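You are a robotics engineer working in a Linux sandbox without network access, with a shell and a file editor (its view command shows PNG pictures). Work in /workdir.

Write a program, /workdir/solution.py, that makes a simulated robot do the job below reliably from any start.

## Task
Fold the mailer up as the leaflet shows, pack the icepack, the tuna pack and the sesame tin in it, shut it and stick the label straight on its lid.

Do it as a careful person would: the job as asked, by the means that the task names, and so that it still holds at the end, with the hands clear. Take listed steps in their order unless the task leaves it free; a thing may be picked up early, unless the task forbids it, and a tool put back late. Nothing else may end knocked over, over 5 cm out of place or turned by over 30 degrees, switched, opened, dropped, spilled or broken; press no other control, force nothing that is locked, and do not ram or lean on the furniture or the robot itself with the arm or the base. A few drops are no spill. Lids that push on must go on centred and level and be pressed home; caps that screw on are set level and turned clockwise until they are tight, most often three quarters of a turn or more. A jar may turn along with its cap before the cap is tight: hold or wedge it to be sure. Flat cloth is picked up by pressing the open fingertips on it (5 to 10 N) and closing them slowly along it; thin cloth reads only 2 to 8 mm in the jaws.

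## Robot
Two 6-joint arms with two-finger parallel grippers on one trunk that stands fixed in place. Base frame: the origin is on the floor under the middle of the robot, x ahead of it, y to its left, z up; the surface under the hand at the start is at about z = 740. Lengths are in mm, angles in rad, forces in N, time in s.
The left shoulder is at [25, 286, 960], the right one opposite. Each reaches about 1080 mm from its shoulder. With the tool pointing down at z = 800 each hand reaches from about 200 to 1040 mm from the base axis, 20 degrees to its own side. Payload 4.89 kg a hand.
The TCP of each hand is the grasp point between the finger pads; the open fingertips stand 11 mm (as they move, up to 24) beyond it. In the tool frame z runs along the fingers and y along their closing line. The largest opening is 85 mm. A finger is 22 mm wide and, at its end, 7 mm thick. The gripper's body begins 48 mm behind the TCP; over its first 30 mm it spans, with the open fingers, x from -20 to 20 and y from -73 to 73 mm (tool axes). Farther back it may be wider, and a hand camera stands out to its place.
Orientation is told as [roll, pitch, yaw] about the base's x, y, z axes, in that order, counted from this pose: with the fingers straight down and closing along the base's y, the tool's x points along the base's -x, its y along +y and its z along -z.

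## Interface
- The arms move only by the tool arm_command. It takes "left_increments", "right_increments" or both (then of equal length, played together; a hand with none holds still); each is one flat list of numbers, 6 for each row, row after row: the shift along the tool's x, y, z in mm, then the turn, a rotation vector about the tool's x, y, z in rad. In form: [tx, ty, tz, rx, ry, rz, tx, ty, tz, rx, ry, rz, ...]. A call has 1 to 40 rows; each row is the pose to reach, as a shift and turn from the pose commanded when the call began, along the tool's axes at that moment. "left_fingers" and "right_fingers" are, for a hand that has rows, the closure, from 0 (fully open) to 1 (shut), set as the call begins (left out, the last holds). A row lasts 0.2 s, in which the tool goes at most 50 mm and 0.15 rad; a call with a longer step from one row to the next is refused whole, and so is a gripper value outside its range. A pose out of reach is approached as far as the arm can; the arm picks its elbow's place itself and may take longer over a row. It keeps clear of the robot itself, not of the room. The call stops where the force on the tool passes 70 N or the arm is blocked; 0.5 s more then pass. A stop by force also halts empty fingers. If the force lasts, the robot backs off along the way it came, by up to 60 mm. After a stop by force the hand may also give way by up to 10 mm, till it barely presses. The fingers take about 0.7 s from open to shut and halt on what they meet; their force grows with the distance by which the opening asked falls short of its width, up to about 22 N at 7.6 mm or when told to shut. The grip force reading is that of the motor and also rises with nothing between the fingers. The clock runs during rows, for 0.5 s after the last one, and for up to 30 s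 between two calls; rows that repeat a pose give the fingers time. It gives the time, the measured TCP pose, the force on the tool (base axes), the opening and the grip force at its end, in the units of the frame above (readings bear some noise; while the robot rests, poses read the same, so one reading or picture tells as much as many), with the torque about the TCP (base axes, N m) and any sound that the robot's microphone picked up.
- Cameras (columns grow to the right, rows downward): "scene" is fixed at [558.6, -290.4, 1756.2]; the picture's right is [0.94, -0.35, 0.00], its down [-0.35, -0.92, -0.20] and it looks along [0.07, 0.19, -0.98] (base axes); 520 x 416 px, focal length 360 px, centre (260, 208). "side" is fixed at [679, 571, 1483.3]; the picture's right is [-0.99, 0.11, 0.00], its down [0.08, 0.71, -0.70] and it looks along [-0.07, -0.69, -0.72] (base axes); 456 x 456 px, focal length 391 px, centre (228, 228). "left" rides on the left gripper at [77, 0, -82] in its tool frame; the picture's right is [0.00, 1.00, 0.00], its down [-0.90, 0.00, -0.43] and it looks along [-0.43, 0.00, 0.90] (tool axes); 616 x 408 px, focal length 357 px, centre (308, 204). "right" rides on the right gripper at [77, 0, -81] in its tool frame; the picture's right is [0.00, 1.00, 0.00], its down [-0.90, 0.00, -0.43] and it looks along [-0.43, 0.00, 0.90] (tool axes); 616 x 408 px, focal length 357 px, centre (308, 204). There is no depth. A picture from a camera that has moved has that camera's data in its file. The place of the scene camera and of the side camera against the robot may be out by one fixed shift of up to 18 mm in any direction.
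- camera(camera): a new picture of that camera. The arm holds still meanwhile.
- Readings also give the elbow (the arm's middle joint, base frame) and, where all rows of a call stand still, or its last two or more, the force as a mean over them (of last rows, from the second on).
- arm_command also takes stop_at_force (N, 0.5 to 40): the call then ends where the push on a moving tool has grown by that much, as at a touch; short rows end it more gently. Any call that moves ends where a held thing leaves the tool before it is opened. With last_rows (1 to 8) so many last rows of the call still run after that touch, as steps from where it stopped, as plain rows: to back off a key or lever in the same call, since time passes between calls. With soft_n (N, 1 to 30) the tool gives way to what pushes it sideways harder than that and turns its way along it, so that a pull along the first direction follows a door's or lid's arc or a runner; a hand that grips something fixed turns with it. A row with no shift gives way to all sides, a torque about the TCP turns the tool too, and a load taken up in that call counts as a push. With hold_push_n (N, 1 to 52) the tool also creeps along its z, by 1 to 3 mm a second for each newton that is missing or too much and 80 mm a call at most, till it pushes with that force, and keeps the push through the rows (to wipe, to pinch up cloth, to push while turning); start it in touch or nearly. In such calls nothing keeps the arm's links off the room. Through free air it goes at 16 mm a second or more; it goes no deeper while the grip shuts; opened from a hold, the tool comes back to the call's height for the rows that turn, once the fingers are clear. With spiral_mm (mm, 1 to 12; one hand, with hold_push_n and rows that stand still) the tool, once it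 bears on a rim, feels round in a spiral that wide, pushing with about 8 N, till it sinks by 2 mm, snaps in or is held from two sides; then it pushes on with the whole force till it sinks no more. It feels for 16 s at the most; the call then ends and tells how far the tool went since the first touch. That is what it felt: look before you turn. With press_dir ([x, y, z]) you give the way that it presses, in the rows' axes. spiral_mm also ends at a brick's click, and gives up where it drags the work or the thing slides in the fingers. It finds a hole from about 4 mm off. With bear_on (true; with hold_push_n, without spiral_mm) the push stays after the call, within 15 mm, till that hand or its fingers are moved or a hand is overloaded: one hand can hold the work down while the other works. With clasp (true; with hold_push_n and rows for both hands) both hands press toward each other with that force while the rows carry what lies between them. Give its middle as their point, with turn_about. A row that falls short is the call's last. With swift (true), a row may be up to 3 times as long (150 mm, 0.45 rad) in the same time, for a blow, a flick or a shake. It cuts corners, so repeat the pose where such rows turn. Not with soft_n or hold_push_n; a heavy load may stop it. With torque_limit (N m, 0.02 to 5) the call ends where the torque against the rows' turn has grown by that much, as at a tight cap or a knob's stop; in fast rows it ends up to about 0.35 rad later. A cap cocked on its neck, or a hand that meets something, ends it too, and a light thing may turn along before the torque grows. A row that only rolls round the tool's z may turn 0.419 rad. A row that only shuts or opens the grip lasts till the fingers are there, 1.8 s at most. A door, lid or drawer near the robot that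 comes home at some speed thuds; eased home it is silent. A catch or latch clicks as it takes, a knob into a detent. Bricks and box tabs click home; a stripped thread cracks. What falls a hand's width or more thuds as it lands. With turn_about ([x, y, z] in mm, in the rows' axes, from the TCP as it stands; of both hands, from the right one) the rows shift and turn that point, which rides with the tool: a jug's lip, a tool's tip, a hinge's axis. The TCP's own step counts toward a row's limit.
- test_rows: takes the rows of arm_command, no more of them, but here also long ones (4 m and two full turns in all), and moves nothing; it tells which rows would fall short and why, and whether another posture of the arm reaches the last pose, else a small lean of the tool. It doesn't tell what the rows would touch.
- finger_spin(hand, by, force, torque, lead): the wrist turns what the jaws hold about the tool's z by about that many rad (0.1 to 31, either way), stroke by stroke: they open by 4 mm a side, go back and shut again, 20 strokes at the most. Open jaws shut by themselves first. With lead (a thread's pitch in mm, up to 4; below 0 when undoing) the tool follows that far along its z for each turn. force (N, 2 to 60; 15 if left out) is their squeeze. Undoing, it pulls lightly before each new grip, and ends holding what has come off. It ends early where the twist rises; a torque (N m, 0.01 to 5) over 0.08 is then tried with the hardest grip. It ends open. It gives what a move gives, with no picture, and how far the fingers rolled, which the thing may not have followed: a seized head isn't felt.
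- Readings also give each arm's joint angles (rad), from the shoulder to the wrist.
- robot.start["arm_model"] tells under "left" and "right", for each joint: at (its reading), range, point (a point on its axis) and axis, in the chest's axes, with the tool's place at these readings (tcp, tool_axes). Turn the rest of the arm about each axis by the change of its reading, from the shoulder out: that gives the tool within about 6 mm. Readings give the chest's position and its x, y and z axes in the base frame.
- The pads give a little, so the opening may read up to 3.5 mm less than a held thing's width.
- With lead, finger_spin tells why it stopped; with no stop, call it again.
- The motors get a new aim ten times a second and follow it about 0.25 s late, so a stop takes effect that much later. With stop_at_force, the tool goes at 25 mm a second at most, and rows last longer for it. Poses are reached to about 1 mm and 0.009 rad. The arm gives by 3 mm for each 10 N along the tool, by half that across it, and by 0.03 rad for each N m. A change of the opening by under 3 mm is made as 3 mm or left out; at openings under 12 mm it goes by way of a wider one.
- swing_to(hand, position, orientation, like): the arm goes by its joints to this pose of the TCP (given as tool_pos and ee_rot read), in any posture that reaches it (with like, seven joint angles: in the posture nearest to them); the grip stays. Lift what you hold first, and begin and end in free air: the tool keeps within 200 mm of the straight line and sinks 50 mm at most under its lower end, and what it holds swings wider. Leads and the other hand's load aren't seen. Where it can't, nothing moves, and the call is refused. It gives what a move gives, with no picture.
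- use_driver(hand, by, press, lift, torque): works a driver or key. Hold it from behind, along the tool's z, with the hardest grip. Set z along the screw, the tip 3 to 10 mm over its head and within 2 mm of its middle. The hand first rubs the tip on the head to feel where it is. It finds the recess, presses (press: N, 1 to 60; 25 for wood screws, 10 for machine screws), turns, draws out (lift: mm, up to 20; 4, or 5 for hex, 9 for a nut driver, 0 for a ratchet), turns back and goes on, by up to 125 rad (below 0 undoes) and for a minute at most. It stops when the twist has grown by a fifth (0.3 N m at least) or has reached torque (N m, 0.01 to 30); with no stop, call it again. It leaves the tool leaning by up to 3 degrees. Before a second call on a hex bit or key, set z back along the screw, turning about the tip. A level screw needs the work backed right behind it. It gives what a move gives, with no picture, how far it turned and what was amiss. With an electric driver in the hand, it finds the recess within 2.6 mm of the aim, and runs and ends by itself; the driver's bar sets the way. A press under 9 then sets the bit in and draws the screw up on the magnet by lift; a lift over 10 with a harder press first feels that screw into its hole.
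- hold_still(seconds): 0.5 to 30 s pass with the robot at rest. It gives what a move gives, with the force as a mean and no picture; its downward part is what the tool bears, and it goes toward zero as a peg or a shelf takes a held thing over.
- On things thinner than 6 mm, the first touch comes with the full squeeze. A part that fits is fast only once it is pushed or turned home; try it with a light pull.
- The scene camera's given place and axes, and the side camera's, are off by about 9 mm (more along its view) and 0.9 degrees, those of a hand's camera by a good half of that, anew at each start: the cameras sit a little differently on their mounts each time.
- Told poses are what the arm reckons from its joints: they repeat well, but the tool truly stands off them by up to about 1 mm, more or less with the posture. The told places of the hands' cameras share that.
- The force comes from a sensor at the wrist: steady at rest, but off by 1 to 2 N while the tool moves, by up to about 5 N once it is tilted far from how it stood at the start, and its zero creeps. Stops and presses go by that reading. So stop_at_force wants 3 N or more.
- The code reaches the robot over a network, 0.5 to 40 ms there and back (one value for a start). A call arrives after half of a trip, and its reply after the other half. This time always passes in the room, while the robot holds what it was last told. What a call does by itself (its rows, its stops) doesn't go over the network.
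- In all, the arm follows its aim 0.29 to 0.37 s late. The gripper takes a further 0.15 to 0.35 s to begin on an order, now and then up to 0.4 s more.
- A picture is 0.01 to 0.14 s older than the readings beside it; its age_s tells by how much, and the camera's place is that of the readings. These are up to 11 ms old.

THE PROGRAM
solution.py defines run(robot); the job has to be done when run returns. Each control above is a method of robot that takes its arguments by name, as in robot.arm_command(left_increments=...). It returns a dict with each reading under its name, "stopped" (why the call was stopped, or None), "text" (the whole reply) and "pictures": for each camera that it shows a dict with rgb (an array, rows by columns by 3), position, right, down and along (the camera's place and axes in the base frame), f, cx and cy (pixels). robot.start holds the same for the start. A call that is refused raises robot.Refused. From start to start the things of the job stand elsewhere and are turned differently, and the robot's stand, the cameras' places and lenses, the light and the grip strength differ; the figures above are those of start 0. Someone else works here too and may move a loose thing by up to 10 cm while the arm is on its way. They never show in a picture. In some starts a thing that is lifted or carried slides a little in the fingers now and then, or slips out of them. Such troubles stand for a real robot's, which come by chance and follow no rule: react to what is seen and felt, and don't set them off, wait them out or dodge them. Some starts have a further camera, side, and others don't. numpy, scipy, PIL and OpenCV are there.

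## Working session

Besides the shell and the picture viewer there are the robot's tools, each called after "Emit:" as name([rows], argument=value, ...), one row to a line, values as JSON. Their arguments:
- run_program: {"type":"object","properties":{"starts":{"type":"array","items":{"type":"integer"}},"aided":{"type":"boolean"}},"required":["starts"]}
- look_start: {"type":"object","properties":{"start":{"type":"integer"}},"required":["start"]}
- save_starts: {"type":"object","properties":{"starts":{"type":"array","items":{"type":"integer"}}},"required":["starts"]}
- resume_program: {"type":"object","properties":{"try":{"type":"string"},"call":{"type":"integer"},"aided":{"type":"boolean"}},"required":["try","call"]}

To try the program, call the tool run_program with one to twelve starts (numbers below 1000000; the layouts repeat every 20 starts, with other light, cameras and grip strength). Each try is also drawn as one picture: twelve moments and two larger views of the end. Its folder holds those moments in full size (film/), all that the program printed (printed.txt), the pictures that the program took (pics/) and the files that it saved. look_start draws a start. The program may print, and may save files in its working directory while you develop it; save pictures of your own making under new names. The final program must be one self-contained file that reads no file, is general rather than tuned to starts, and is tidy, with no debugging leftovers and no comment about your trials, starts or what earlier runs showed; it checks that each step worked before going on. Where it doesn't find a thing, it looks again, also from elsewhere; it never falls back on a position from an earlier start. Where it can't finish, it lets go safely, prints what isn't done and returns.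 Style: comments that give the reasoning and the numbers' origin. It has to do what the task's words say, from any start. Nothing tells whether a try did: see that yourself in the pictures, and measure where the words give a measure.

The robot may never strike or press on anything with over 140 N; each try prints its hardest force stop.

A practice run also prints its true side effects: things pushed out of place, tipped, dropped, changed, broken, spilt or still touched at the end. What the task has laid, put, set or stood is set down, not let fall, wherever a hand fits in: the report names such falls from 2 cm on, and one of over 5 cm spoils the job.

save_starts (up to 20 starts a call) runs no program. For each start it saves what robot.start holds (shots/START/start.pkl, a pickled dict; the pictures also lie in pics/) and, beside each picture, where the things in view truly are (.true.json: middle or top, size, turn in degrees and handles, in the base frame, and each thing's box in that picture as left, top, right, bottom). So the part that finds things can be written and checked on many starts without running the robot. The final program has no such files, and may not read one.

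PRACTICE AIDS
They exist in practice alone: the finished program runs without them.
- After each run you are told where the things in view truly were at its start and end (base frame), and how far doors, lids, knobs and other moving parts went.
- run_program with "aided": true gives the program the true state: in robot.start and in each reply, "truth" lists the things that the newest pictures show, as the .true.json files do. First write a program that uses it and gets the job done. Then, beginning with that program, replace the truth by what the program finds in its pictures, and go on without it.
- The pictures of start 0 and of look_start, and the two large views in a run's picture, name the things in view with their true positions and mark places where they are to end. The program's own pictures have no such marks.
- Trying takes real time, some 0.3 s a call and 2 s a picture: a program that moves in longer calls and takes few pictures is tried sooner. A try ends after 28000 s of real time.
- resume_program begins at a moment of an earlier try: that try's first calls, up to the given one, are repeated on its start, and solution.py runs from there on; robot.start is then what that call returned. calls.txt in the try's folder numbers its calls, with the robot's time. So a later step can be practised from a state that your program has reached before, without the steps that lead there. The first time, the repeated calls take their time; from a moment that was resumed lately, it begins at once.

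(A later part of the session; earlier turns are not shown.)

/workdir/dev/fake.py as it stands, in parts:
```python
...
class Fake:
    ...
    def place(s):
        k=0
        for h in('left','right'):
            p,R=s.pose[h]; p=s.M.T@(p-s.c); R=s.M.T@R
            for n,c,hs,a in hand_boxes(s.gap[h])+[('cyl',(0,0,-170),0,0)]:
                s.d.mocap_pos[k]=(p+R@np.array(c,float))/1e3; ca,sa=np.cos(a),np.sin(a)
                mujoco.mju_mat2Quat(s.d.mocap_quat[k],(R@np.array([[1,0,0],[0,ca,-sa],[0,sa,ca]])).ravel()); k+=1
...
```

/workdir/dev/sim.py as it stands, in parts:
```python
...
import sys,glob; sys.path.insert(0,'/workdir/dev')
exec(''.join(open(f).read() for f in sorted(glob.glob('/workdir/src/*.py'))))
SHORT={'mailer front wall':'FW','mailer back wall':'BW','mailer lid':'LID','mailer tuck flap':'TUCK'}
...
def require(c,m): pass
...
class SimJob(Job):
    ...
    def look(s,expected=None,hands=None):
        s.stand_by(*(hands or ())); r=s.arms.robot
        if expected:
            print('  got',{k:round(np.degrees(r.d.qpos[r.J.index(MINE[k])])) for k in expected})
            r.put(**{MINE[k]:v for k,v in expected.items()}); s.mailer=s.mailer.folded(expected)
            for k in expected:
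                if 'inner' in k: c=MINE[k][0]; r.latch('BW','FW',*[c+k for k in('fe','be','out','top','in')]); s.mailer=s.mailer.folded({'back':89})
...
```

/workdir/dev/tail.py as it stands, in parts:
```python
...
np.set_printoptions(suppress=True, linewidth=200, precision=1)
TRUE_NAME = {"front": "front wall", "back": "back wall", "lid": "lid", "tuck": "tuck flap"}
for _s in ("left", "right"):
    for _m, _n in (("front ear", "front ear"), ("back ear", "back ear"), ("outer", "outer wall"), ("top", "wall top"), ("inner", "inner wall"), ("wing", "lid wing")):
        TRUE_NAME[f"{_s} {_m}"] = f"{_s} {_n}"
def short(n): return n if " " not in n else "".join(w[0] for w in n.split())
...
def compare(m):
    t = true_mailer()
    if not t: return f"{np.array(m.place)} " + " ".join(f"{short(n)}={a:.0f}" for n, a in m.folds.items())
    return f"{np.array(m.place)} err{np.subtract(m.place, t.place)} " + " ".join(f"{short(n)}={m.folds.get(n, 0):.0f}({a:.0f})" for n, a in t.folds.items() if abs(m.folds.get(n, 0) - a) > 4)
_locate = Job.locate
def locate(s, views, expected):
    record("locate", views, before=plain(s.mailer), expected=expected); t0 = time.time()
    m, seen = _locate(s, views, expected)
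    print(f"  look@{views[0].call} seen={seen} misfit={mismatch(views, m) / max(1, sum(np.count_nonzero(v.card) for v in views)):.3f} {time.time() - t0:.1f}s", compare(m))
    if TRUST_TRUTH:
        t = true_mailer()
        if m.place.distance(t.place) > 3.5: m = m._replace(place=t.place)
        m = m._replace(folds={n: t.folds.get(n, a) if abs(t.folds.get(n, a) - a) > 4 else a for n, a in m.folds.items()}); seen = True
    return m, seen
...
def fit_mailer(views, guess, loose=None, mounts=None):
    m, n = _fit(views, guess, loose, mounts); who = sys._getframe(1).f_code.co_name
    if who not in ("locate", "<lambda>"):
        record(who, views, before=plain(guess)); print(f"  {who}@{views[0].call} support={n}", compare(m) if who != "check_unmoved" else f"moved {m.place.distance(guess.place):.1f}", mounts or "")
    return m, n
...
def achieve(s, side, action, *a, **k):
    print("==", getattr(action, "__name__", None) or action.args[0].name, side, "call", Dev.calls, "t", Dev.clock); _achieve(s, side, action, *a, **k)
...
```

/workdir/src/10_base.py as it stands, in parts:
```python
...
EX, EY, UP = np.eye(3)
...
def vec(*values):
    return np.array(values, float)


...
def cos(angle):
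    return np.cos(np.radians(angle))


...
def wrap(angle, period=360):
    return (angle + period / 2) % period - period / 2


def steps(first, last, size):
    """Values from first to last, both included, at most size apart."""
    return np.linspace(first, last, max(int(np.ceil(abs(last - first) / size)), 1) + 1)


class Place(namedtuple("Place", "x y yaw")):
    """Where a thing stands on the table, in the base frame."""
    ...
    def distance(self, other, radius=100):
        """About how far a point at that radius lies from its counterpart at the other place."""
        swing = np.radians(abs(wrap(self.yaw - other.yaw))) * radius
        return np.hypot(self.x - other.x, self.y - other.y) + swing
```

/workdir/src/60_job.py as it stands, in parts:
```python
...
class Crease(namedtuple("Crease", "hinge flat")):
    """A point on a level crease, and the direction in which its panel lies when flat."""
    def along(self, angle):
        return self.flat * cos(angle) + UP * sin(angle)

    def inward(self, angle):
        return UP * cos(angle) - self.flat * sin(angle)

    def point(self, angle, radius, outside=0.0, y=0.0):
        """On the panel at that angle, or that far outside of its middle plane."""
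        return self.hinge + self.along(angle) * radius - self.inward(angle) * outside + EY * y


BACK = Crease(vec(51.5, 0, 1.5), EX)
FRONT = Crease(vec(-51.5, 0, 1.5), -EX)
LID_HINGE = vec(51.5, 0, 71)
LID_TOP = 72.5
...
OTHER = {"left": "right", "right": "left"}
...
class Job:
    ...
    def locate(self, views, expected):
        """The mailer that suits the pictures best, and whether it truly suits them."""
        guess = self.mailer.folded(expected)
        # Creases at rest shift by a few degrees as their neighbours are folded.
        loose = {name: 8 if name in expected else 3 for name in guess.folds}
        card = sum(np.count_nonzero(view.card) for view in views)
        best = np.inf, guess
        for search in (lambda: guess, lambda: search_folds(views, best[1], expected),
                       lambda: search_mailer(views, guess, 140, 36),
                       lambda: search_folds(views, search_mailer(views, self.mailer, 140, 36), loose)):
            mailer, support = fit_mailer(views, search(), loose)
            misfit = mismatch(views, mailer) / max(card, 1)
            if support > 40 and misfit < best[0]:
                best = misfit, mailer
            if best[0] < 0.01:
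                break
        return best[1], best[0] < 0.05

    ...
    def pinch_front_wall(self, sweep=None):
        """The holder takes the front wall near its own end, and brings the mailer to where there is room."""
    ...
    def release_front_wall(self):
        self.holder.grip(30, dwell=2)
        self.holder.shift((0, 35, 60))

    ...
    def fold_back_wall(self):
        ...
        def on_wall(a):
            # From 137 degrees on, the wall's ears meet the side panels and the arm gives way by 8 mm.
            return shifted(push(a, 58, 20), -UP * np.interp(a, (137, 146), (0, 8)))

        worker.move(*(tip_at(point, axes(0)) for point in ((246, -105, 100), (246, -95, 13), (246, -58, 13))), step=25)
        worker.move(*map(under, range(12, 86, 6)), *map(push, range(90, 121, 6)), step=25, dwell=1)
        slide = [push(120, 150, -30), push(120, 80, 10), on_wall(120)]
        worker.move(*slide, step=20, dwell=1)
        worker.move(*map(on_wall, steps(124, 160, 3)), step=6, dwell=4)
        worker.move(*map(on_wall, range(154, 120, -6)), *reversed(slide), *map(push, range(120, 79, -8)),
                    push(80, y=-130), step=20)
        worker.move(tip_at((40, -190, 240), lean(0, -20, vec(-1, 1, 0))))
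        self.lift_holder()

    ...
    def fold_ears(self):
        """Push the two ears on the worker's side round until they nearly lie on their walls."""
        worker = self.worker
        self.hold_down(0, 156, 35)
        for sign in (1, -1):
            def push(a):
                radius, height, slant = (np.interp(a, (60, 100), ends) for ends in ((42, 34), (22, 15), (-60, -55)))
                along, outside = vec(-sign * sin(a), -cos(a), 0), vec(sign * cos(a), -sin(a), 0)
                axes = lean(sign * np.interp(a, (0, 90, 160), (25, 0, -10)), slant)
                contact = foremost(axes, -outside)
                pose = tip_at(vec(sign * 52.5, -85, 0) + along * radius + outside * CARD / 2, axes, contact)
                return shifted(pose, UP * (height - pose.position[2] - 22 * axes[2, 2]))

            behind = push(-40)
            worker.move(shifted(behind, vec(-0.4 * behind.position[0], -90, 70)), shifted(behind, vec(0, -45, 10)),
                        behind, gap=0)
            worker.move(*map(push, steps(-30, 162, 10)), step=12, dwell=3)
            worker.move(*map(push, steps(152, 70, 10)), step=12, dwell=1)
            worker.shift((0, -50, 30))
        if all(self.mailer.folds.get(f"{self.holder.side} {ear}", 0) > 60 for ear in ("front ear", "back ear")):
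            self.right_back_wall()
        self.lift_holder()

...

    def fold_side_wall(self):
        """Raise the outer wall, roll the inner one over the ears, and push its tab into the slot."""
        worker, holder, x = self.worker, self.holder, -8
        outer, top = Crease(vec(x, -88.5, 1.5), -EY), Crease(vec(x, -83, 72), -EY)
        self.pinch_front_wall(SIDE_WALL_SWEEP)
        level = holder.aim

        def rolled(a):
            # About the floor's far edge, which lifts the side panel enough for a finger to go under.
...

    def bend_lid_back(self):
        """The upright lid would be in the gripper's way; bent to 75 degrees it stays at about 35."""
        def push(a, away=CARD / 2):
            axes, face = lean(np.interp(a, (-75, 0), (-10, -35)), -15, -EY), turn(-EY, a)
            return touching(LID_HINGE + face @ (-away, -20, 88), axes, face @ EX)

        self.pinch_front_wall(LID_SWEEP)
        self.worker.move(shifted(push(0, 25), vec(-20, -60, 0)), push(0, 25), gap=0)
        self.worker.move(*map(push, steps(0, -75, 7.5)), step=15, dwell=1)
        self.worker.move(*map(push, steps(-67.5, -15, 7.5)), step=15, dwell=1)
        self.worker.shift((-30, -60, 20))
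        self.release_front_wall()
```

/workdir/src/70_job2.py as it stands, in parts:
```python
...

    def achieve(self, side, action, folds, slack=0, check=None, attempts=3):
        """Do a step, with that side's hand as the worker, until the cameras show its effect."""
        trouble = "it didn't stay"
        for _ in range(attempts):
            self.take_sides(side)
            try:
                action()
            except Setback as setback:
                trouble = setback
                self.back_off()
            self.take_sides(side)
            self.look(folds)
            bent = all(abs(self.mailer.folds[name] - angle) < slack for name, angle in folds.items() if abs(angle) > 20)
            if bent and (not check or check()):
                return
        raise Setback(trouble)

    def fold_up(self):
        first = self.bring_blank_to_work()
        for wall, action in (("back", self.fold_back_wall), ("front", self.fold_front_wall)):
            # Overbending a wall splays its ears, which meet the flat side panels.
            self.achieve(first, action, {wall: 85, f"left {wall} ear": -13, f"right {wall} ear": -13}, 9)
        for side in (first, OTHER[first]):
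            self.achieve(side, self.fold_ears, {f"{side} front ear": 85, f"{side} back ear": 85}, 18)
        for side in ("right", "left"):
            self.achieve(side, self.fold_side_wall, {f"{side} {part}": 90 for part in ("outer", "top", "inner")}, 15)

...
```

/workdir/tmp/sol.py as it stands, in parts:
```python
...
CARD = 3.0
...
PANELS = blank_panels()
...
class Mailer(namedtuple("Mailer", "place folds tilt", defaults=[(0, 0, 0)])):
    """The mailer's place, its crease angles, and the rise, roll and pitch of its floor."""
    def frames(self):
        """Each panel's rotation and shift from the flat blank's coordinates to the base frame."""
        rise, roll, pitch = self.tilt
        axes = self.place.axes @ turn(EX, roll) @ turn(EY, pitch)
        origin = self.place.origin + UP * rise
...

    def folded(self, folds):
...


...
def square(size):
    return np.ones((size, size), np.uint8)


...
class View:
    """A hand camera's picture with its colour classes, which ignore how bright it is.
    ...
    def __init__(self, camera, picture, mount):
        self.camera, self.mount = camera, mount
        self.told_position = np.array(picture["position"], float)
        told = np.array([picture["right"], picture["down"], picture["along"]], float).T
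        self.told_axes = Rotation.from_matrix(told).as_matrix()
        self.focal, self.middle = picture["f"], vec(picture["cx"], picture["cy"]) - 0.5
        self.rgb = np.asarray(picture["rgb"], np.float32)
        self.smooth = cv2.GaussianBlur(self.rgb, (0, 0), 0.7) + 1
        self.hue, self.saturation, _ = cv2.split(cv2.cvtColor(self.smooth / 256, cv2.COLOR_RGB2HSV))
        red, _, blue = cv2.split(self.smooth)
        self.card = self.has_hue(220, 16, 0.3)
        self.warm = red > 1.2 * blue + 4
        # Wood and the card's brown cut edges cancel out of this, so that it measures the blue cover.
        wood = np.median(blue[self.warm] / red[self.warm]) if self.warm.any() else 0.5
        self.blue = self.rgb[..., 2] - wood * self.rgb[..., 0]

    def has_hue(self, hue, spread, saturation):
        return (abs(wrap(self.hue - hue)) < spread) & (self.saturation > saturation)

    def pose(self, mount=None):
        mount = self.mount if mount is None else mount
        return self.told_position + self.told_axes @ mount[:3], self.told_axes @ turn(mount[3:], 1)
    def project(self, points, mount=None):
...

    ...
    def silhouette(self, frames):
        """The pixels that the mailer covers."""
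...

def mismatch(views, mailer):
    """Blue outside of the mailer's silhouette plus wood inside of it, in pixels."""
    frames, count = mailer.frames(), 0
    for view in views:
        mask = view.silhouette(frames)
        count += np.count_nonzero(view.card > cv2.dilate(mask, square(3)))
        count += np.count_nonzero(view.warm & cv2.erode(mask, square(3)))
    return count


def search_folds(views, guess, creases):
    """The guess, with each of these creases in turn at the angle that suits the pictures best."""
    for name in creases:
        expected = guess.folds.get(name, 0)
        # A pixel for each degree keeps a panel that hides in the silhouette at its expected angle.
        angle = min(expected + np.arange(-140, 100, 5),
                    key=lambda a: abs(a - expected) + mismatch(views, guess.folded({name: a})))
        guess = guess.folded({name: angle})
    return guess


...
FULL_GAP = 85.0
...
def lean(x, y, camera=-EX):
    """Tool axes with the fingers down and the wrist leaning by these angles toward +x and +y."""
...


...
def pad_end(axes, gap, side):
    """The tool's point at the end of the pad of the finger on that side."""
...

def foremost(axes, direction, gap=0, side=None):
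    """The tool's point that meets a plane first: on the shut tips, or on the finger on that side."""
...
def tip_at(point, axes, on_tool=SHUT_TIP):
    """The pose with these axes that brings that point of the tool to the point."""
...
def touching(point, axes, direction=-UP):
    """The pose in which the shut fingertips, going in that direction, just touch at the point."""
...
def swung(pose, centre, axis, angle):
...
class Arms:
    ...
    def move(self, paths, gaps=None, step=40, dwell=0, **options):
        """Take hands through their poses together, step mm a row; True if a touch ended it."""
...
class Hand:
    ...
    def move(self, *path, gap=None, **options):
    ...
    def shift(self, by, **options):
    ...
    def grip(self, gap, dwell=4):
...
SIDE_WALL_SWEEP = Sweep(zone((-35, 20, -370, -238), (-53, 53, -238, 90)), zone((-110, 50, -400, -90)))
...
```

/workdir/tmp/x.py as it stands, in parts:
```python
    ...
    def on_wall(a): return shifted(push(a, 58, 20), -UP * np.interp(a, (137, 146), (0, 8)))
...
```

```bash
cd /workdir; dev/last 130
```

```text
   2 DEV_RUN:1652 t107 |r [11 29 34] F[9 0 35] g0.0 back=147 lbe=-19 lt=2 rbe=-19
   3 DEV_RUN:1652 t108 |r [9 29 31] F[8 0 33] g0.0 back=150 lbe=-29 rbe=-29
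    >> {'back': 150.0, 'right back ear': -28.7}
   4 DEV_RUN:1653 t116 |r [151 -41 172] F[-1 0 0] g0.0 back=81 lbe=-13
    >> {'back': 81.4, 'right back ear': -28.7}
   5 DEV_RUN:1654 t122 |r [151 -41 172] F[-1 0 0] g0.0
    >> {'back': 81.4}
   6 DEV_RUN:1655 t127 |r [34 29 49] F[0 1 2] g0.0 back=119 rbe=-13
   7 DEV_RUN:1652 t131 |r [10 29 31] F[7 -2 32] g0.0 back=150 lbe=-28 rbe=-28
   8 DEV_RUN:1652 t134 |r [7 29 26] F[7 -1 25] g0.0 back=157 lbe=-58 rbe=-58
    >> {'back': 157.3, 'right back ear': -57.5}
   9 DEV_RUN:1653 t141 |r [152 -42 172] F[0 0 0] g0.0 back=92 lbe=-30
    >> {'back': 91.5, 'right back ear': -57.5}
   10 DEV_RUN:1654 t147 |r [152 -42 172] F[0 0 0] g0.0
    >> {'back': 91.5}
   11 DEV_RUN:1655 t153 |r [33 29 49] F[0 0 0] g0.0 back=120 rbe=-30
   12 DEV_RUN:1652 t156 |r [9 29 28] F[9 0 22] g0.0 back=153 lbe=-44 rbe=-44
   13 DEV_RUN:1652 t165 |r [6 29 22] F[5 0 12] g0.0 back=161 lbe=-74 rbe=-74
    >> {'back': 161.2, 'right back ear': -73.9}
   14 DEV_RUN:1653 t173 |r [151 -41 172] F[0 0 0] g0.0 back=99 lbe=-41
    >> {'back': 99.0, 'right back ear': -73.9}
   15 DEV_RUN:1654 t179 |r [151 -41 172] F[-1 0 0] g0.0
    >> {'back': 99.0}
   16 DEV_RUN:1655 t184 |r [33 30 49] F[0 1 1] g0.0 back=119 rbe=-41
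   17 DEV_RUN:1652 t188 |r [6 29 21] F[7 -1 25] g0.0 back=162 lbe=-72 rbe=-72
   18 DEV_RUN:1652 t189 |r [6 29 21] F[7 -1 24] g0.0 lbe=-78 rbe=-78
    >> {'back': 162.7, 'right back ear': -77.9}
   19 DEV_RUN:1653 t197 |r [151 -41 172] F[-1 0 0] g0.0 back=100 lbe=-43
    >> {'back': 100.0, 'right back ear': -77.9}
   20 DEV_RUN:1654 t203 |r [151 -41 172] F[-1 0 0] g0.0
    >> {'back': 100.0}
   21 DEV_RUN:1655 t209 |r [33 29 49] F[0 0 0] g0.0 back=120 rbe=-43
   22 DEV_RUN:1652 t213 |r [6 29 21] F[7 -1 26] g0.0 back=162 lbe=-74 rbe=-74
   23 DEV_RUN:1652 t222 |r [6 29 20] F[7 -1 25] g0.0 lbe=-79 rbe=-79
    >> {'back': 162.8, 'right back ear': -78.8}
   24 DEV_RUN:1653 t230 |r [151 -41 172] F[-1 0 0] g0.0 back=101 lbe=-45
    >> {'back': 101.0, 'right back ear': -78.8}
   25 DEV_RUN:1654 t235 |r [151 -41 172] F[-1 0 0] g0.0
    >> {'back': 101.0}
   26 DEV_RUN:1655 t241 |r [34 29 48] F[0 0 1] g0.0 back=119 rbe=-45
   27 DEV_RUN:1652 t246 |r [6 29 20] F[13 -1 38] g0.0 back=164 lbe=-79 rbe=-79
   28 DEV_RUN:1652 t249 |r [6 29 20] F[14 -1 38] g0.0
    >> {'back': 163.7, 'right back ear': -78.8}
   29 DEV_RUN:1653 t257 |r [151 -41 172] F[0 0 0] g0.0 back=102 lbe=-45
    >> {'back': 101.6, 'right back ear': -78.8}
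   30 DEV_RUN:1654 t263 |r [151 -41 172] F[-1 0 -1] g0.0
    >> {'back': 101.6}
   31 DEV_RUN:1655 t269 |r [33 29 49] F[0 0 1] g0.0 back=119 rbe=-45
```

```bash
cd /workdir; cat > dev/rec.py <<'EOF_SRC'
"""Offline replay of recorded looks."""
import sys,glob,json,pickle,time
exec(''.join(open(f).read() for f in sorted(glob.glob('/workdir/src/*.py'))))
np.set_printoptions(suppress=True,linewidth=200,precision=1)
TRUE_NAME = {"front": "front wall", "back": "back wall", "lid": "lid", "tuck": "tuck flap"}
for _s in ("left", "right"):
    for _m, _n in (("front ear", "front ear"), ("back ear", "back ear"), ("outer", "outer wall"), ("top", "wall top"), ("inner", "inner wall"), ("wing", "lid wing")):
        TRUE_NAME[f"{_s} {_m}"] = f"{_s} {_n}"
def short(n): return n if " " not in n else "".join(w[0] for w in n.split())
def rundir(r): return glob.glob(f'/workdir/runs/{r}*')[0]
def records(r): return [dict(x,run=rundir(r)) for x in pickle.load(open(rundir(r)+'/records.pkl','rb'))]
def load(d,call,cam,mount):
    fs=sorted(glob.glob(f'{d}/pics/*_{cam}.png')); off=int(open(d+'/calls.txt').readline().split()[0])-1
    f=f'{d}/pics/{call+off:03d}_{cam}'; p=json.load(open(f+'.json')); p['rgb']=cv2.imread(f+'.png')[...,::-1]
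    return View(cam,p,mount.copy())
def views(rec): return [load(rec['run'],*v) for v in rec['views']]
def mk(t): return Mailer(Place(*t[0]),t[1],t[2])
def true(rec):
    T=rec['truth']; t=T['mailer']
    return Mailer(Place(*t["centre"][:2], wrap(t["yaw"] + 90)), {n: T["mailer " + tn]["now"] for n, tn in TRUE_NAME.items() if "mailer " + tn in T})
def cmp(m,t): return f"err{np.subtract(m.place, t.place)} " + " ".join(f"{short(n)}={m.folds.get(n, 0):.0f}({a:.0f})" for n, a in t.folds.items() if abs(m.folds.get(n, 0) - a) > 3)
def overlay(v,m,marks=True):
    im=np.uint8(v.rgb[...,::-1]).copy()
    if m is None: return im
    fr=m.frames(); mask=v.silhouette(fr)
    if marks:
        im[v.card>cv2.dilate(mask,square(3))]=(255,0,255); im[(v.warm&cv2.erode(mask,square(3)))>0]=(0,255,0)
    for n,(a,s) in fr.items():
        c=np.array([(x,y,CARD/2) for x,y in PANELS[n].outline])@a.T+s; cv2.polylines(im,[np.int32(v.project(c)*16)],True,(0,255,255),1,cv2.LINE_AA,4)
    return im
def sheet(ims,cols=2,out='/workdir/tmp/o.png',scale=1):
    ims=list(ims)+[np.zeros_like(ims[0])]*(-len(ims)%cols)
    cv2.imwrite(out,cv2.resize(np.vstack([np.hstack(ims[i:i+cols]) for i in range(0,len(ims),cols)]),None,fx=scale,fy=scale,interpolation=cv2.INTER_AREA))
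class J(Job):
    def __init__(s,m): s.mailer=m
exec(sys.stdin.read())
EOF_SRC
python3 dev/rec.py <<'EOF_PY'
R=[r for r in records('043') if r['kind']=='locate']
ims=[]
for r in R:
    if r['views'][0][0] in (85,120): ims+=[overlay(v,true(r)) for v in views(r)]
sheet(ims)
EOF_PY
```

```text
Traceback (most recent call last):
  File "/workdir/dev/rec.py", line 36, in <module>
    exec(sys.stdin.read())
    ~~~~^^^^^^^^^^^^^^^^^^
  File "<string>", line 4, in <module>
  File "/workdir/dev/rec.py", line 16, in views
    def views(rec): return [load(rec['run'],*v) for v in rec['views']]
                            ~~~~^^^^^^^^^^^^^^^
  File "/workdir/dev/rec.py", line 14, in load
    f=f'{d}/pics/{call+off:03d}_{cam}'; p=json.load(open(f+'.json')); p['rgb']=cv2.imread(f+'.png')[...,::-1]
                                                    ~~~~^^^^^^^^^^^
FileNotFoundError: [Errno 2] No such file or directory: '/workdir/runs/043_start43/pics/085_right.json'
```

View /workdir/tmp/o.png

```text
The path /workdir/tmp/o.png does not exist. Please provide a valid path.
```

```bash
cd /workdir; ls runs/043_start43/pics | grep png | tr '\n' ' '; sed -n '1,8p;84,86p' runs/043_start43/calls.txt; head -3 runs/045_start43/calls.txt; ls runs/045_start43/pics
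```

```text
000_left.png 000_right.png 000_scene.png 000_side.png 002_left.png 003_right.png 005_left.png 006_right.png 009_left.png 011_left.png 014_left.png 016_right.png 019_right.png 021_right.png 025_right.png 026_left.png 036_right.png 037_left.png 040_right.png 068_right.png 069_left.png 071_right.png 106_right.png 107_left.png 109_right.png 125_right.png 126_left.png 128_left.png 147_left.png 148_right.png 150_right.png 179_right.png 180_left.png 183_right.png 184_left.png 187_left.png 188_right.png 190_left.png 191_right.png 1 2.4 s arm_command
2 2.4 s camera
3 2.4 s camera
4 4.6 s arm_command
5 4.6 s camera
6 4.6 s camera
7 24.8 s arm_command
8 24.8 s camera
84 184.5 s arm_command
85 184.5 s camera
86 184.6 s camera
1 2.4 s arm_command
2 2.4 s camera
3 2.4 s camera
062_scene.json
062_scene.png
```

```bash
cd /workdir; python3 - <<'EOF_PY'
p='/workdir/dev/rec.py'; s=open(p).read()
a=s.index("    fs=sorted(glob.glob(f'{d}/pics/*_{cam}.png'))"); b=s.index("p=json.load")
s=s[:a]+"""    fs=sorted((f for f in glob.glob(f'{d}/pics/*.png') if '/000_' not in f),key=lambda f:int(f.split('/')[-1].split('_')[0]))
    L=[l.split() for l in open(d+'/calls.txt') if l[0].isdigit()]; cams=[int(l[0]) for l in L if l[-1]=='camera'][-len(fs):]
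    off=0 if 'survey@' in open(d+'/log.txt').read() else cams[0]-1
    f=fs[cams.index(call+off)][:-4]; assert f.endswith(cam); """+s[b:]
open(p,'w').write(s)
EOF_PY
python3 dev/rec.py <<'EOF_PY'
R=[r for r in records('043') if r['kind']=='locate']
ims=[]
for r in R:
    if r['views'][0][0] in (85,120): ims+=[overlay(v,true(r)) for v in views(r)]
sheet(ims)
EOF_PY
```

```text
(no output)
```

View /workdir/tmp/o.png

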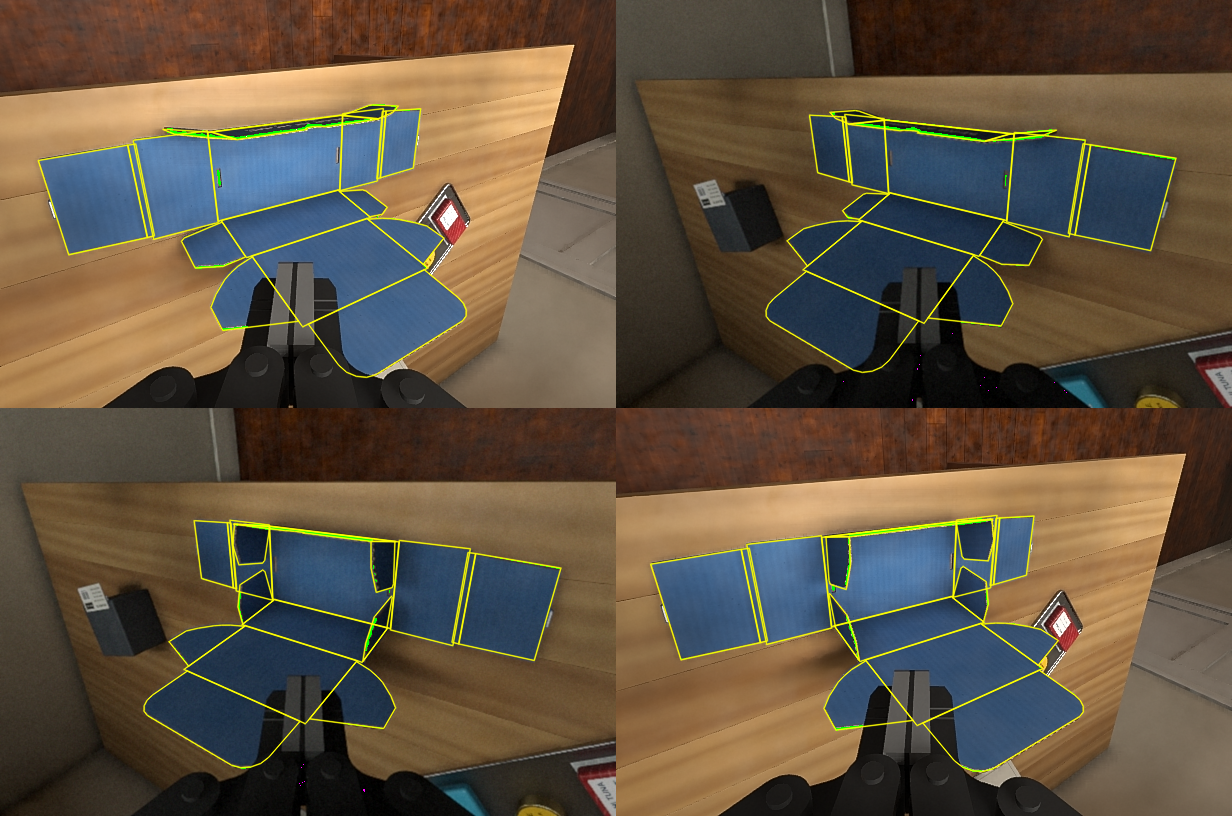

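```bash
cd /workdir; cat > dev/ed.py <<'EOF_SRC'
import glob
def sub(old,new):
    hits=[(f,open(f).read()) for f in sorted(glob.glob('/workdir/src/*.py'))]
    hits=[(f,s) for f,s in hits if old in s]
    assert len(hits)==1 and hits[0][1].count(old)==1,(len(hits),old[:70])
    open(hits[0][0],'w').write(hits[0][1].replace(old,new))
def between(a,b,new):
    """Replace from the start of a up to (not including) b."""
    hits=[(f,s) for f in sorted(glob.glob('/workdir/src/*.py')) for s in [open(f).read()] if a in s]
    assert len(hits)==1 and hits[0][1].count(a)==1,(len(hits),a[:70])
    f,s=hits[0]; i=s.index(a); j=s.index(b,i+1) if b else len(s); open(f,'w').write(s[:i]+new+s[j:])
import sys; exec(sys.stdin.read())
EOF_SRC
python3 dev/ed.py <<'EOF_PY'
between('''        self.card = self.has_hue(220, 16, 0.3)''','''    def has_hue''','''        self.card = self.has_hue(220, 16, 0.3)
        self.card_patches = cv2.connectedComponents(cv2.morphologyEx(np.uint8(self.card), cv2.MORPH_OPEN, square(3)))[1]
        # Table and floor: what is warm in colour, wider than the card's brown cut edges, and not
        # enclosed as the packed goods are.
        patches = cv2.connectedComponents(cv2.morphologyEx(np.uint8(red > 1.2 * blue + 4), cv2.MORPH_OPEN, square(6)))[1]
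        self.warm = np.isin(patches, np.r_[patches[0], patches[-1], patches[:, 0], patches[:, -1]]) & (patches > 0)
        # Wood and the cut edges cancel out of this, so that it measures the blue cover.
        wood = np.median(blue[self.warm] / red[self.warm]) if self.warm.any() else 0.5
        self.blue = self.rgb[..., 2] - wood * self.rgb[..., 0]

''')
sub("cv2.MORPH_OPEN, square(6)))[1]\n        self.warm","cv2.MORPH_OPEN, square(7)))[1]\n        self.warm")
between('''def mismatch(views, mailer):''','''def search_folds''','''def mismatch(views, mailer):
    """Card that sticks out of the mailer's silhouette plus wood inside of it, as a share of its area."""
    frames, wrong, area = mailer.frames(), 0, 1
    for view in views:
        mask, patches = view.silhouette(frames), view.card_patches
        inner, outside = cv2.erode(mask, square(5)) > 0, cv2.dilate(mask, square(5)) == 0
        own = np.bincount(patches[inner], minlength=patches.max() + 1) > 50
        wrong += np.count_nonzero(own[patches[outside & (patches > 0)]]) + np.count_nonzero(view.warm & inner)
        area += np.count_nonzero(mask)
    return wrong / area


''')
sub('''        # A pixel for each degree keeps a panel that hides in the silhouette at its expected angle.
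        angle = min(expected + np.arange(-140, 100, 5),
                    key=lambda a: abs(a - expected) + mismatch(views, guess.folded({name: a})))''',
'''        # A small charge on each degree keeps a panel that hides in the silhouette at its expected angle.
        angle = min(expected + np.arange(-140, 100, 5),
                    key=lambda a: 2e-5 * abs(a - expected) + mismatch(views, guess.folded({name: a})))''')
sub("        card = sum(np.count_nonzero(view.card) for view in views)\n","")
sub("mismatch(views, mailer) / max(card, 1)","mismatch(views, mailer)")
sub('''        return self.hinge + self.along(angle) * radius - self.inward(angle) * outside + EY * y
''','''        return self.hinge + self.along(angle) * radius - self.inward(angle) * outside + EY * y

    def angle(self, point):
        return np.degrees(np.arctan2((point - self.hinge) @ UP, (point - self.hinge) @ self.flat))
''')
sub('''        worker.move(*map(on_wall, steps(124, 160, 3)), step=6, dwell=4)
''','''        worker.move(*map(on_wall, steps(124, 160, 3)), step=6)
        # The wall sinks on by some 4 degrees a second as its ears slide aside. From 156 it springs back
        # to upright, and only then are its ears low enough for the side walls to close over them.
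        for _ in range(10):
            reached = BACK.angle(worker.point(foremost(axes(150), BACK.inward(150))))
            print("    reached", round(reached, 1))
            if reached > 153.5:
                break
            worker.move(on_wall(160 if reached < 149 else 157), step=6)
''')
sub('''        for sign in (1, -1):
            def push(a):''','''        for sign, wall in ((1, "back"), (-1, "front")):
            def push(a):''')
sub('''            behind = push(-40)
''','''            start = min(self.mailer.folds.get(f"{worker.side} {wall} ear", 0), -15) - 25
            behind = push(start)
''')
sub("steps(-30, 162, 10)","steps(start + 10, 162, 10)")
between('''    def fold_side_wall(self):''','''    def bend_lid_back''','''    def raise_side_wall(self, inner_finger):
        """Lift the flat side panel with one finger, and carry its inner wall over the top."""
        worker, holder, level = self.worker, self.holder, self.holder.aim
        outer = Crease(vec(SIDE_TOP.hinge[0], -88.5, 1.5), -EY)

        def rolled(a):
            # About the floor's far edge, which lifts the side panel enough for a finger to go under.
            return swung(level, vec(0, 88.5, 0), -EX, a)

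        def low(y, z):
            return tip_at((outer.hinge[0], y, z), lean(0, -50))

        def under(a, gap=0):
            axes = lean(np.interp(a, (30, 80), (0, -8)), np.interp(a, (25, 70), (-50, -15)))
            return tip_at(outer.point(a, 122, 14 if gap else 8), axes, pad_end(axes, gap, EY))

        worker.move(low(-275, 60), gap=0)
        self.arms.move({holder: [rolled(4), rolled(8)], worker: [low(-260, 30), low(-255, 10)]}, step=12, dwell=1)
        worker.move(low(-212, 10), step=15)
        angles = range(10, 65, 6)
        self.arms.move({worker: [under(a) for a in angles],
                        holder: [rolled(np.interp(a, (10, 40), (8, 0))) for a in angles]}, step=15, dwell=1)
        # The fingers open while the inner one keeps the panel up; the other comes to stand outside of the wall.
        worker.move(under(64), under(64, FULL_GAP), gap=FULL_GAP, step=30, dwell=2)
        worker.move(*(under(a, FULL_GAP) for a in (72, 81, 90)),
                    *(inner_finger(SIDE_TOP.point(a, 53, np.interp(a, (100, 170), (14, 2))), FULL_GAP, -15)
                      for a in range(100, 191, 10)), step=20, dwell=1)

    def fold_side_wall(self):
        """Raise the outer wall, roll the inner one over the ears, and push its tab into the slot."""
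        worker, x = self.worker, SIDE_TOP.hinge[0]

        def inner_finger(point, gap, slant):
            axes = lean(-8, slant)
            return tip_at(point, axes, pad_end(axes, gap, EY))

        def close_in(point, slant):
            # The outer finger stays against the upright outer wall.
            gap = (point[1] + 90.5) / cos(slant)
            worker.move(inner_finger(point, gap, slant), gap=gap, step=4, dwell=1)

        self.pinch_front_wall(SIDE_WALL_SWEEP)
        if self.mailer.folds.get(f"{worker.side} outer", 0) < 12:
            self.raise_side_wall(inner_finger)
        else:
            # A wall that has sprung open again is curled. The outer finger goes under it and pushes it up.
            worker.move(*(inner_finger((x, y, z), FULL_GAP, -50) for y, z in ((-170, 140), (-150, 80), (-100, 85))),
                        inner_finger((x, -33, 105), FULL_GAP, -45), gap=FULL_GAP, step=20, dwell=1)
            for z, slant in ((85, -35), (65, -22)):
                close_in(vec(x, -33, z), slant)
        for a, radius in ((205, 54), (220, 55), (235, 55), (250, 54), (262, 54)):
            close_in(SIDE_TOP.point(a, radius, CARD / 2) + (0, 1.5, -1), np.interp(a, (190, 250), (-15, 0)))
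        self.arms.clicked = False
        for _ in range(2):
            worker.move(inner_finger((x, -80, 18), 10, 0), gap=0, dwell=4)
            require(7 < worker.gap < 17, "the side wall isn't in the fingers")
            # The pads drag the inner wall down as they slip; the tab goes home at 30 to 45 N.
            worker.shift(-UP * 28, step=3.5, dwell=2)
            worker.move(worker.pose, step=5)
            if self.arms.clicked:
                break
            worker.grip(16, dwell=2)
            worker.move(inner_finger((x, -77, 20), 16, 0), step=4)
        worker.grip(30, dwell=3)
        require(self.arms.clicked, "the side wall's tab didn't click home")
        worker.move(tip_at((x, -84, 95), lean(-8, 0)))
        seat = [touching((0, -84, z), lean(-5, 0)) for z in (84, 76, 73, 70, 67)]
        worker.move(seat[0], gap=0, dwell=3)
        worker.move(*seat[1:], step=3, dwell=2)
        worker.shift(UP * 30, step=10)
        self.release_front_wall()

''')
sub("LID_HINGE = vec(51.5, 0, 71)","SIDE_TOP = Crease(vec(-8, -83, 72), -EY)\nLID_HINGE = vec(51.5, 0, 71)")
between('''        for wall, action in (("back", self.fold_back_wall)''','''        for side in (first, OTHER[first]):''','''        # Overbending a wall splays its ears, which meet the flat side panels.
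        self.achieve(first, self.fold_back_wall, {"back": 93}, 9, also={"left back ear": -28, "right back ear": -28})
        self.achieve(first, self.fold_front_wall, {"front": 85}, 12, also={"left front ear": -11, "right front ear": -11})
''')
sub("def achieve(self, side, action, folds, slack=0, check=None, attempts=3):","def achieve(self, side, action, folds, slack=0, also=None, check=None, attempts=3):")
sub('''            self.look(folds)
            bent = all(abs(self.mailer.folds[name] - angle) < slack for name, angle in folds.items() if abs(angle) > 20)''',
'''            self.look({**folds, **(also or {})})
            bent = all(abs(self.mailer.folds[name] - angle) < slack for name, angle in folds.items())''')
EOF_PY
sed -i 's| / max(1, sum(np.count_nonzero(v.card) for v in views)):.3f|:.4f|' dev/tail.py
python3 dev/rec.py <<'EOF_PY'
for r in records('043'):
    if r['kind']=='locate' and r['views'][0][0]<140:
        V=views(r); t0=time.time(); m,seen=J(mk(r['before'])).locate(V,r['expected']); print(r['views'][0][0],seen,f"{mismatch(V,m):.4f} true {mismatch(V,true(r)):.4f} before {mismatch(V,mk(r['before'])):.4f} {time.time()-t0:.1f}s",cmp(m,true(r)))
    if r['kind']=='check_unmoved':
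        V=views(r); m,n=fit_mailer(V,mk(r['before'])); print('   ',r['views'][0][0],n,round(m.place.distance(mk(r['before']).place),1),cmp(m,true(r)))
EOF_PY
```

```text
21 True 0.0000 true 0.0000 before 0.0000 0.2s err[0.3 0.3 0. ] 
30 True 0.0000 true 0.0009 before 0.0565 0.2s err[-0.1  0.6  0.5] 
    33 179 0.3 err[0.1 0.4 0.5] 
54 True 0.0004 true 0.0001 before 0.2198 0.2s err[0.4 1.1 0.1] 
    57 140 0.3 err[0.2 1.1 0.2] 
85 True 0.0004 true 0.0010 before 0.1717 0.3s err[ 0.3  0.6 -0.4] rfe=-7(-11)
    88 119 0.1 err[ 0.4  0.6 -0.4] 
101 True 0.0026 true 0.0071 before 0.0338 0.3s err[ 1.2  0.8 -0.5] front=87(79) lfe=-6(-11)
    104 145 3.2 err[3.3 0.3 0.1] 
120 True 0.0046 true 0.0058 before 0.0591 0.3s err[ 0.5  0.6 -0.3] 
    123 152 3.7 err[ 2.9  0.8 -1.2] 
```

```bash
cd /workdir; python3 dev/ed.py <<'EOF_PY'
sub("loose = {name: 8 if name in expected else 3 for name in guess.folds}","loose = {name: 8 if name in expected else 5 for name in guess.folds}")
sub("if best[0] < 0.01:","if best[0] < 0.008:")
sub("return best[1], best[0] < 0.05","return best[1], best[0] < 0.03")
sub('''fit_mailer([self.worker.view()], self.mailer)
        require(support > 25 and mailer.place.distance(self.mailer.place) < 5,''','''fit_mailer([self.worker.view()], self.mailer, dict.fromkeys(self.mailer.folds, 5))
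        require(support > 25 and mailer.place.distance(self.mailer.place) < 7,''')
EOF_PY
dev/build truth
```

```text
loads
```

Emit:
run_program(starts=[43], aided=true)

```text
start 43: the program ran to its end; ended at 738 s after 358 calls; force stops 0; side effects: none; picture: runs/046_start43/film.png
truly, at the start (base frame, mm): mailer middle [530.0, -29.0, 741.0], turned -93.0 degrees; icepack middle [795.0, 201.0, 752.0], turned -140.0 degrees; mailer inside top [534.0, -29.0, 743.0], turned -93.0 degrees; tuna pack middle [689.0, 328.0, 752.0], turned -140.0 degrees; sesame tin middle [742.0, 265.0, 752.0], turned -140.0 degrees; label middle [595.0, -463.0, 815.0], turned -75.0 degrees; mailer right lid wing middle [695.0, -141.0, 741.0], turned to 0.0 degrees (shut 90.0, open 0.0); mailer right back ear middle [609.0, -141.0, 741.0], turned to 0.0 degrees (shut 90.0, open 0.0); mailer lid middle [701.0, -38.0, 741.0], turned to -0.0 degrees (shut 90.0, open 0.0); mailer tuck flap middle [782.0, -42.0, 741.0], turned to -0.0 degrees (shut 90.0, open 0.0); mailer back wall middle [616.0, -34.0, 741.0], turned to -0.0 degrees (shut 90.0, open 0.0); mailer right wall top middle [521.0, -191.0, 741.0], turned to -0.0 degrees (shut 90.0, open 0.0); mailer right outer wall middle [523.0, -153.0, 741.0], turned to -0.0 degrees (shut 90.0, open 0.0); mailer right inner wall middle [520.0, -228.0, 741.0], turned to -0.0 degrees (shut 90.0, open 0.0); label feeder middle [653.0, -447.0, 777.0], turned -75.0 degrees; mailer left inner wall middle [540.0, 170.0, 741.0], turned to -0.0 degrees (shut 90.0, open 0.0)
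truly, at the end (base frame, mm): mailer middle [510.0, -4.0, 741.0], turned -92.0 degrees; icepack middle [507.0, 1.0, 751.0], turned 90.0 degrees; mailer inside top [514.0, -4.0, 743.0], turned -92.0 degrees; tuna pack middle [511.0, -3.0, 767.0], turned 88.0 degrees; sesame tin middle [510.0, -3.0, 783.0], turned -141.0 degrees; label middle [595.0, -463.0, 815.0], turned -75.0 degrees; mailer left lid wing middle [544.0, 67.0, 863.0], turned to 101.6 degrees (shut 90.0, open 0.0); mailer right lid wing middle [563.0, -109.0, 861.0], turned to 0.9 degrees (shut 90.0, open 0.0); mailer tuck flap middle [574.0, -6.0, 942.0], turned to 0.5 degrees (shut 90.0, open 0.0); mailer right wall top middle [507.0, -89.0, 811.0], turned to 93.3 degrees (shut 90.0, open 0.0); mailer left wall top middle [513.0, 81.0, 811.0], turned to 93.3 degrees (shut 90.0, open 0.0); mailer lid middle [567.0, -6.0, 861.0], turned to -4.5 degrees (shut 90.0, open 0.0); mailer right front ear middle [478.0, -88.0, 775.0], turned to 89.5 degrees (shut 90.0, open 0.0); mailer left front ear middle [484.0, 82.0, 775.0], turned to 89.5 degrees (shut 90.0, open 0.0); mailer right outer wall middle [507.0, -92.0, 777.0], turned to 89.6 degrees (shut 90.0, open 0.0); mailer left outer wall middle [513.0, 84.0, 777.0], turned to 89.6 degrees (shut 90.0, open 0.0)
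truly, parts that move: mailer right lid wing turns from 90 (shut) to 0 (open) degrees: 0 at the start, 0 to 6.1 on the way, 0.9 at the end; mailer right back ear turns from 90 (shut) to 0 (open) degrees: 0 at the start, -49.6 to 157.4 on the way, 89.5 at the end; mailer lid turns from 90 (shut) to 0 (open) degrees: -0 at the start, -69.2 to 16.5 on the way, -4.5 at the end; mailer tuck flap turns from 90 (shut) to 0 (open) degrees: -0 at the start, -0 to 3 on the way, 0.5 at the end; mailer back wall turns from 90 (shut) to 0 (open) degrees: -0 at the start, -0 to 154.6 on the way, 89.4 at the end; mailer right wall top turns from 90 (shut) to 0 (open) degrees: -0 at the start, -0 to 98.2 on the way, 93.3 at the end; mailer right outer wall turns from 90 (shut) to 0 (open) degrees: -0 at the start, -0.1 to 90.3 on the way, 89.6 at the end; mailer right inner wall turns from 90 (shut) to 0 (open) degrees: -0 at the start, -0 to 108.8 on the way, 86.1 at the end
  !! SETBACK the sesame tin isn't where it was
  !! SETBACK stopped in row 9 (left hand): the arm was blocked (arm near the other arm); the commanded pose is now the measured one
  !! SETBACK stopped in row 9 (left hand): the arm was blocked (arm near the other arm); the commanded pose is now the measured one
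  !! SETBACK stopped in row 9 (left hand): the arm was blocked (arm near the other arm); the commanded pose is now the measured one
  !! SETBACK stopped in row 9 (left hand): the arm was blocked (arm near the other arm); the commanded pose is now the measured one
  !! SETBACK stopped in row 9 (left hand): the arm was blocked (arm near the other arm); the commanded pose is now the measured one
Stopped: stopped in row 9 (left hand): the arm was blocked (arm near the other arm); the commanded pose is now the measured one. Not done: packing, shutting, labelling.
```

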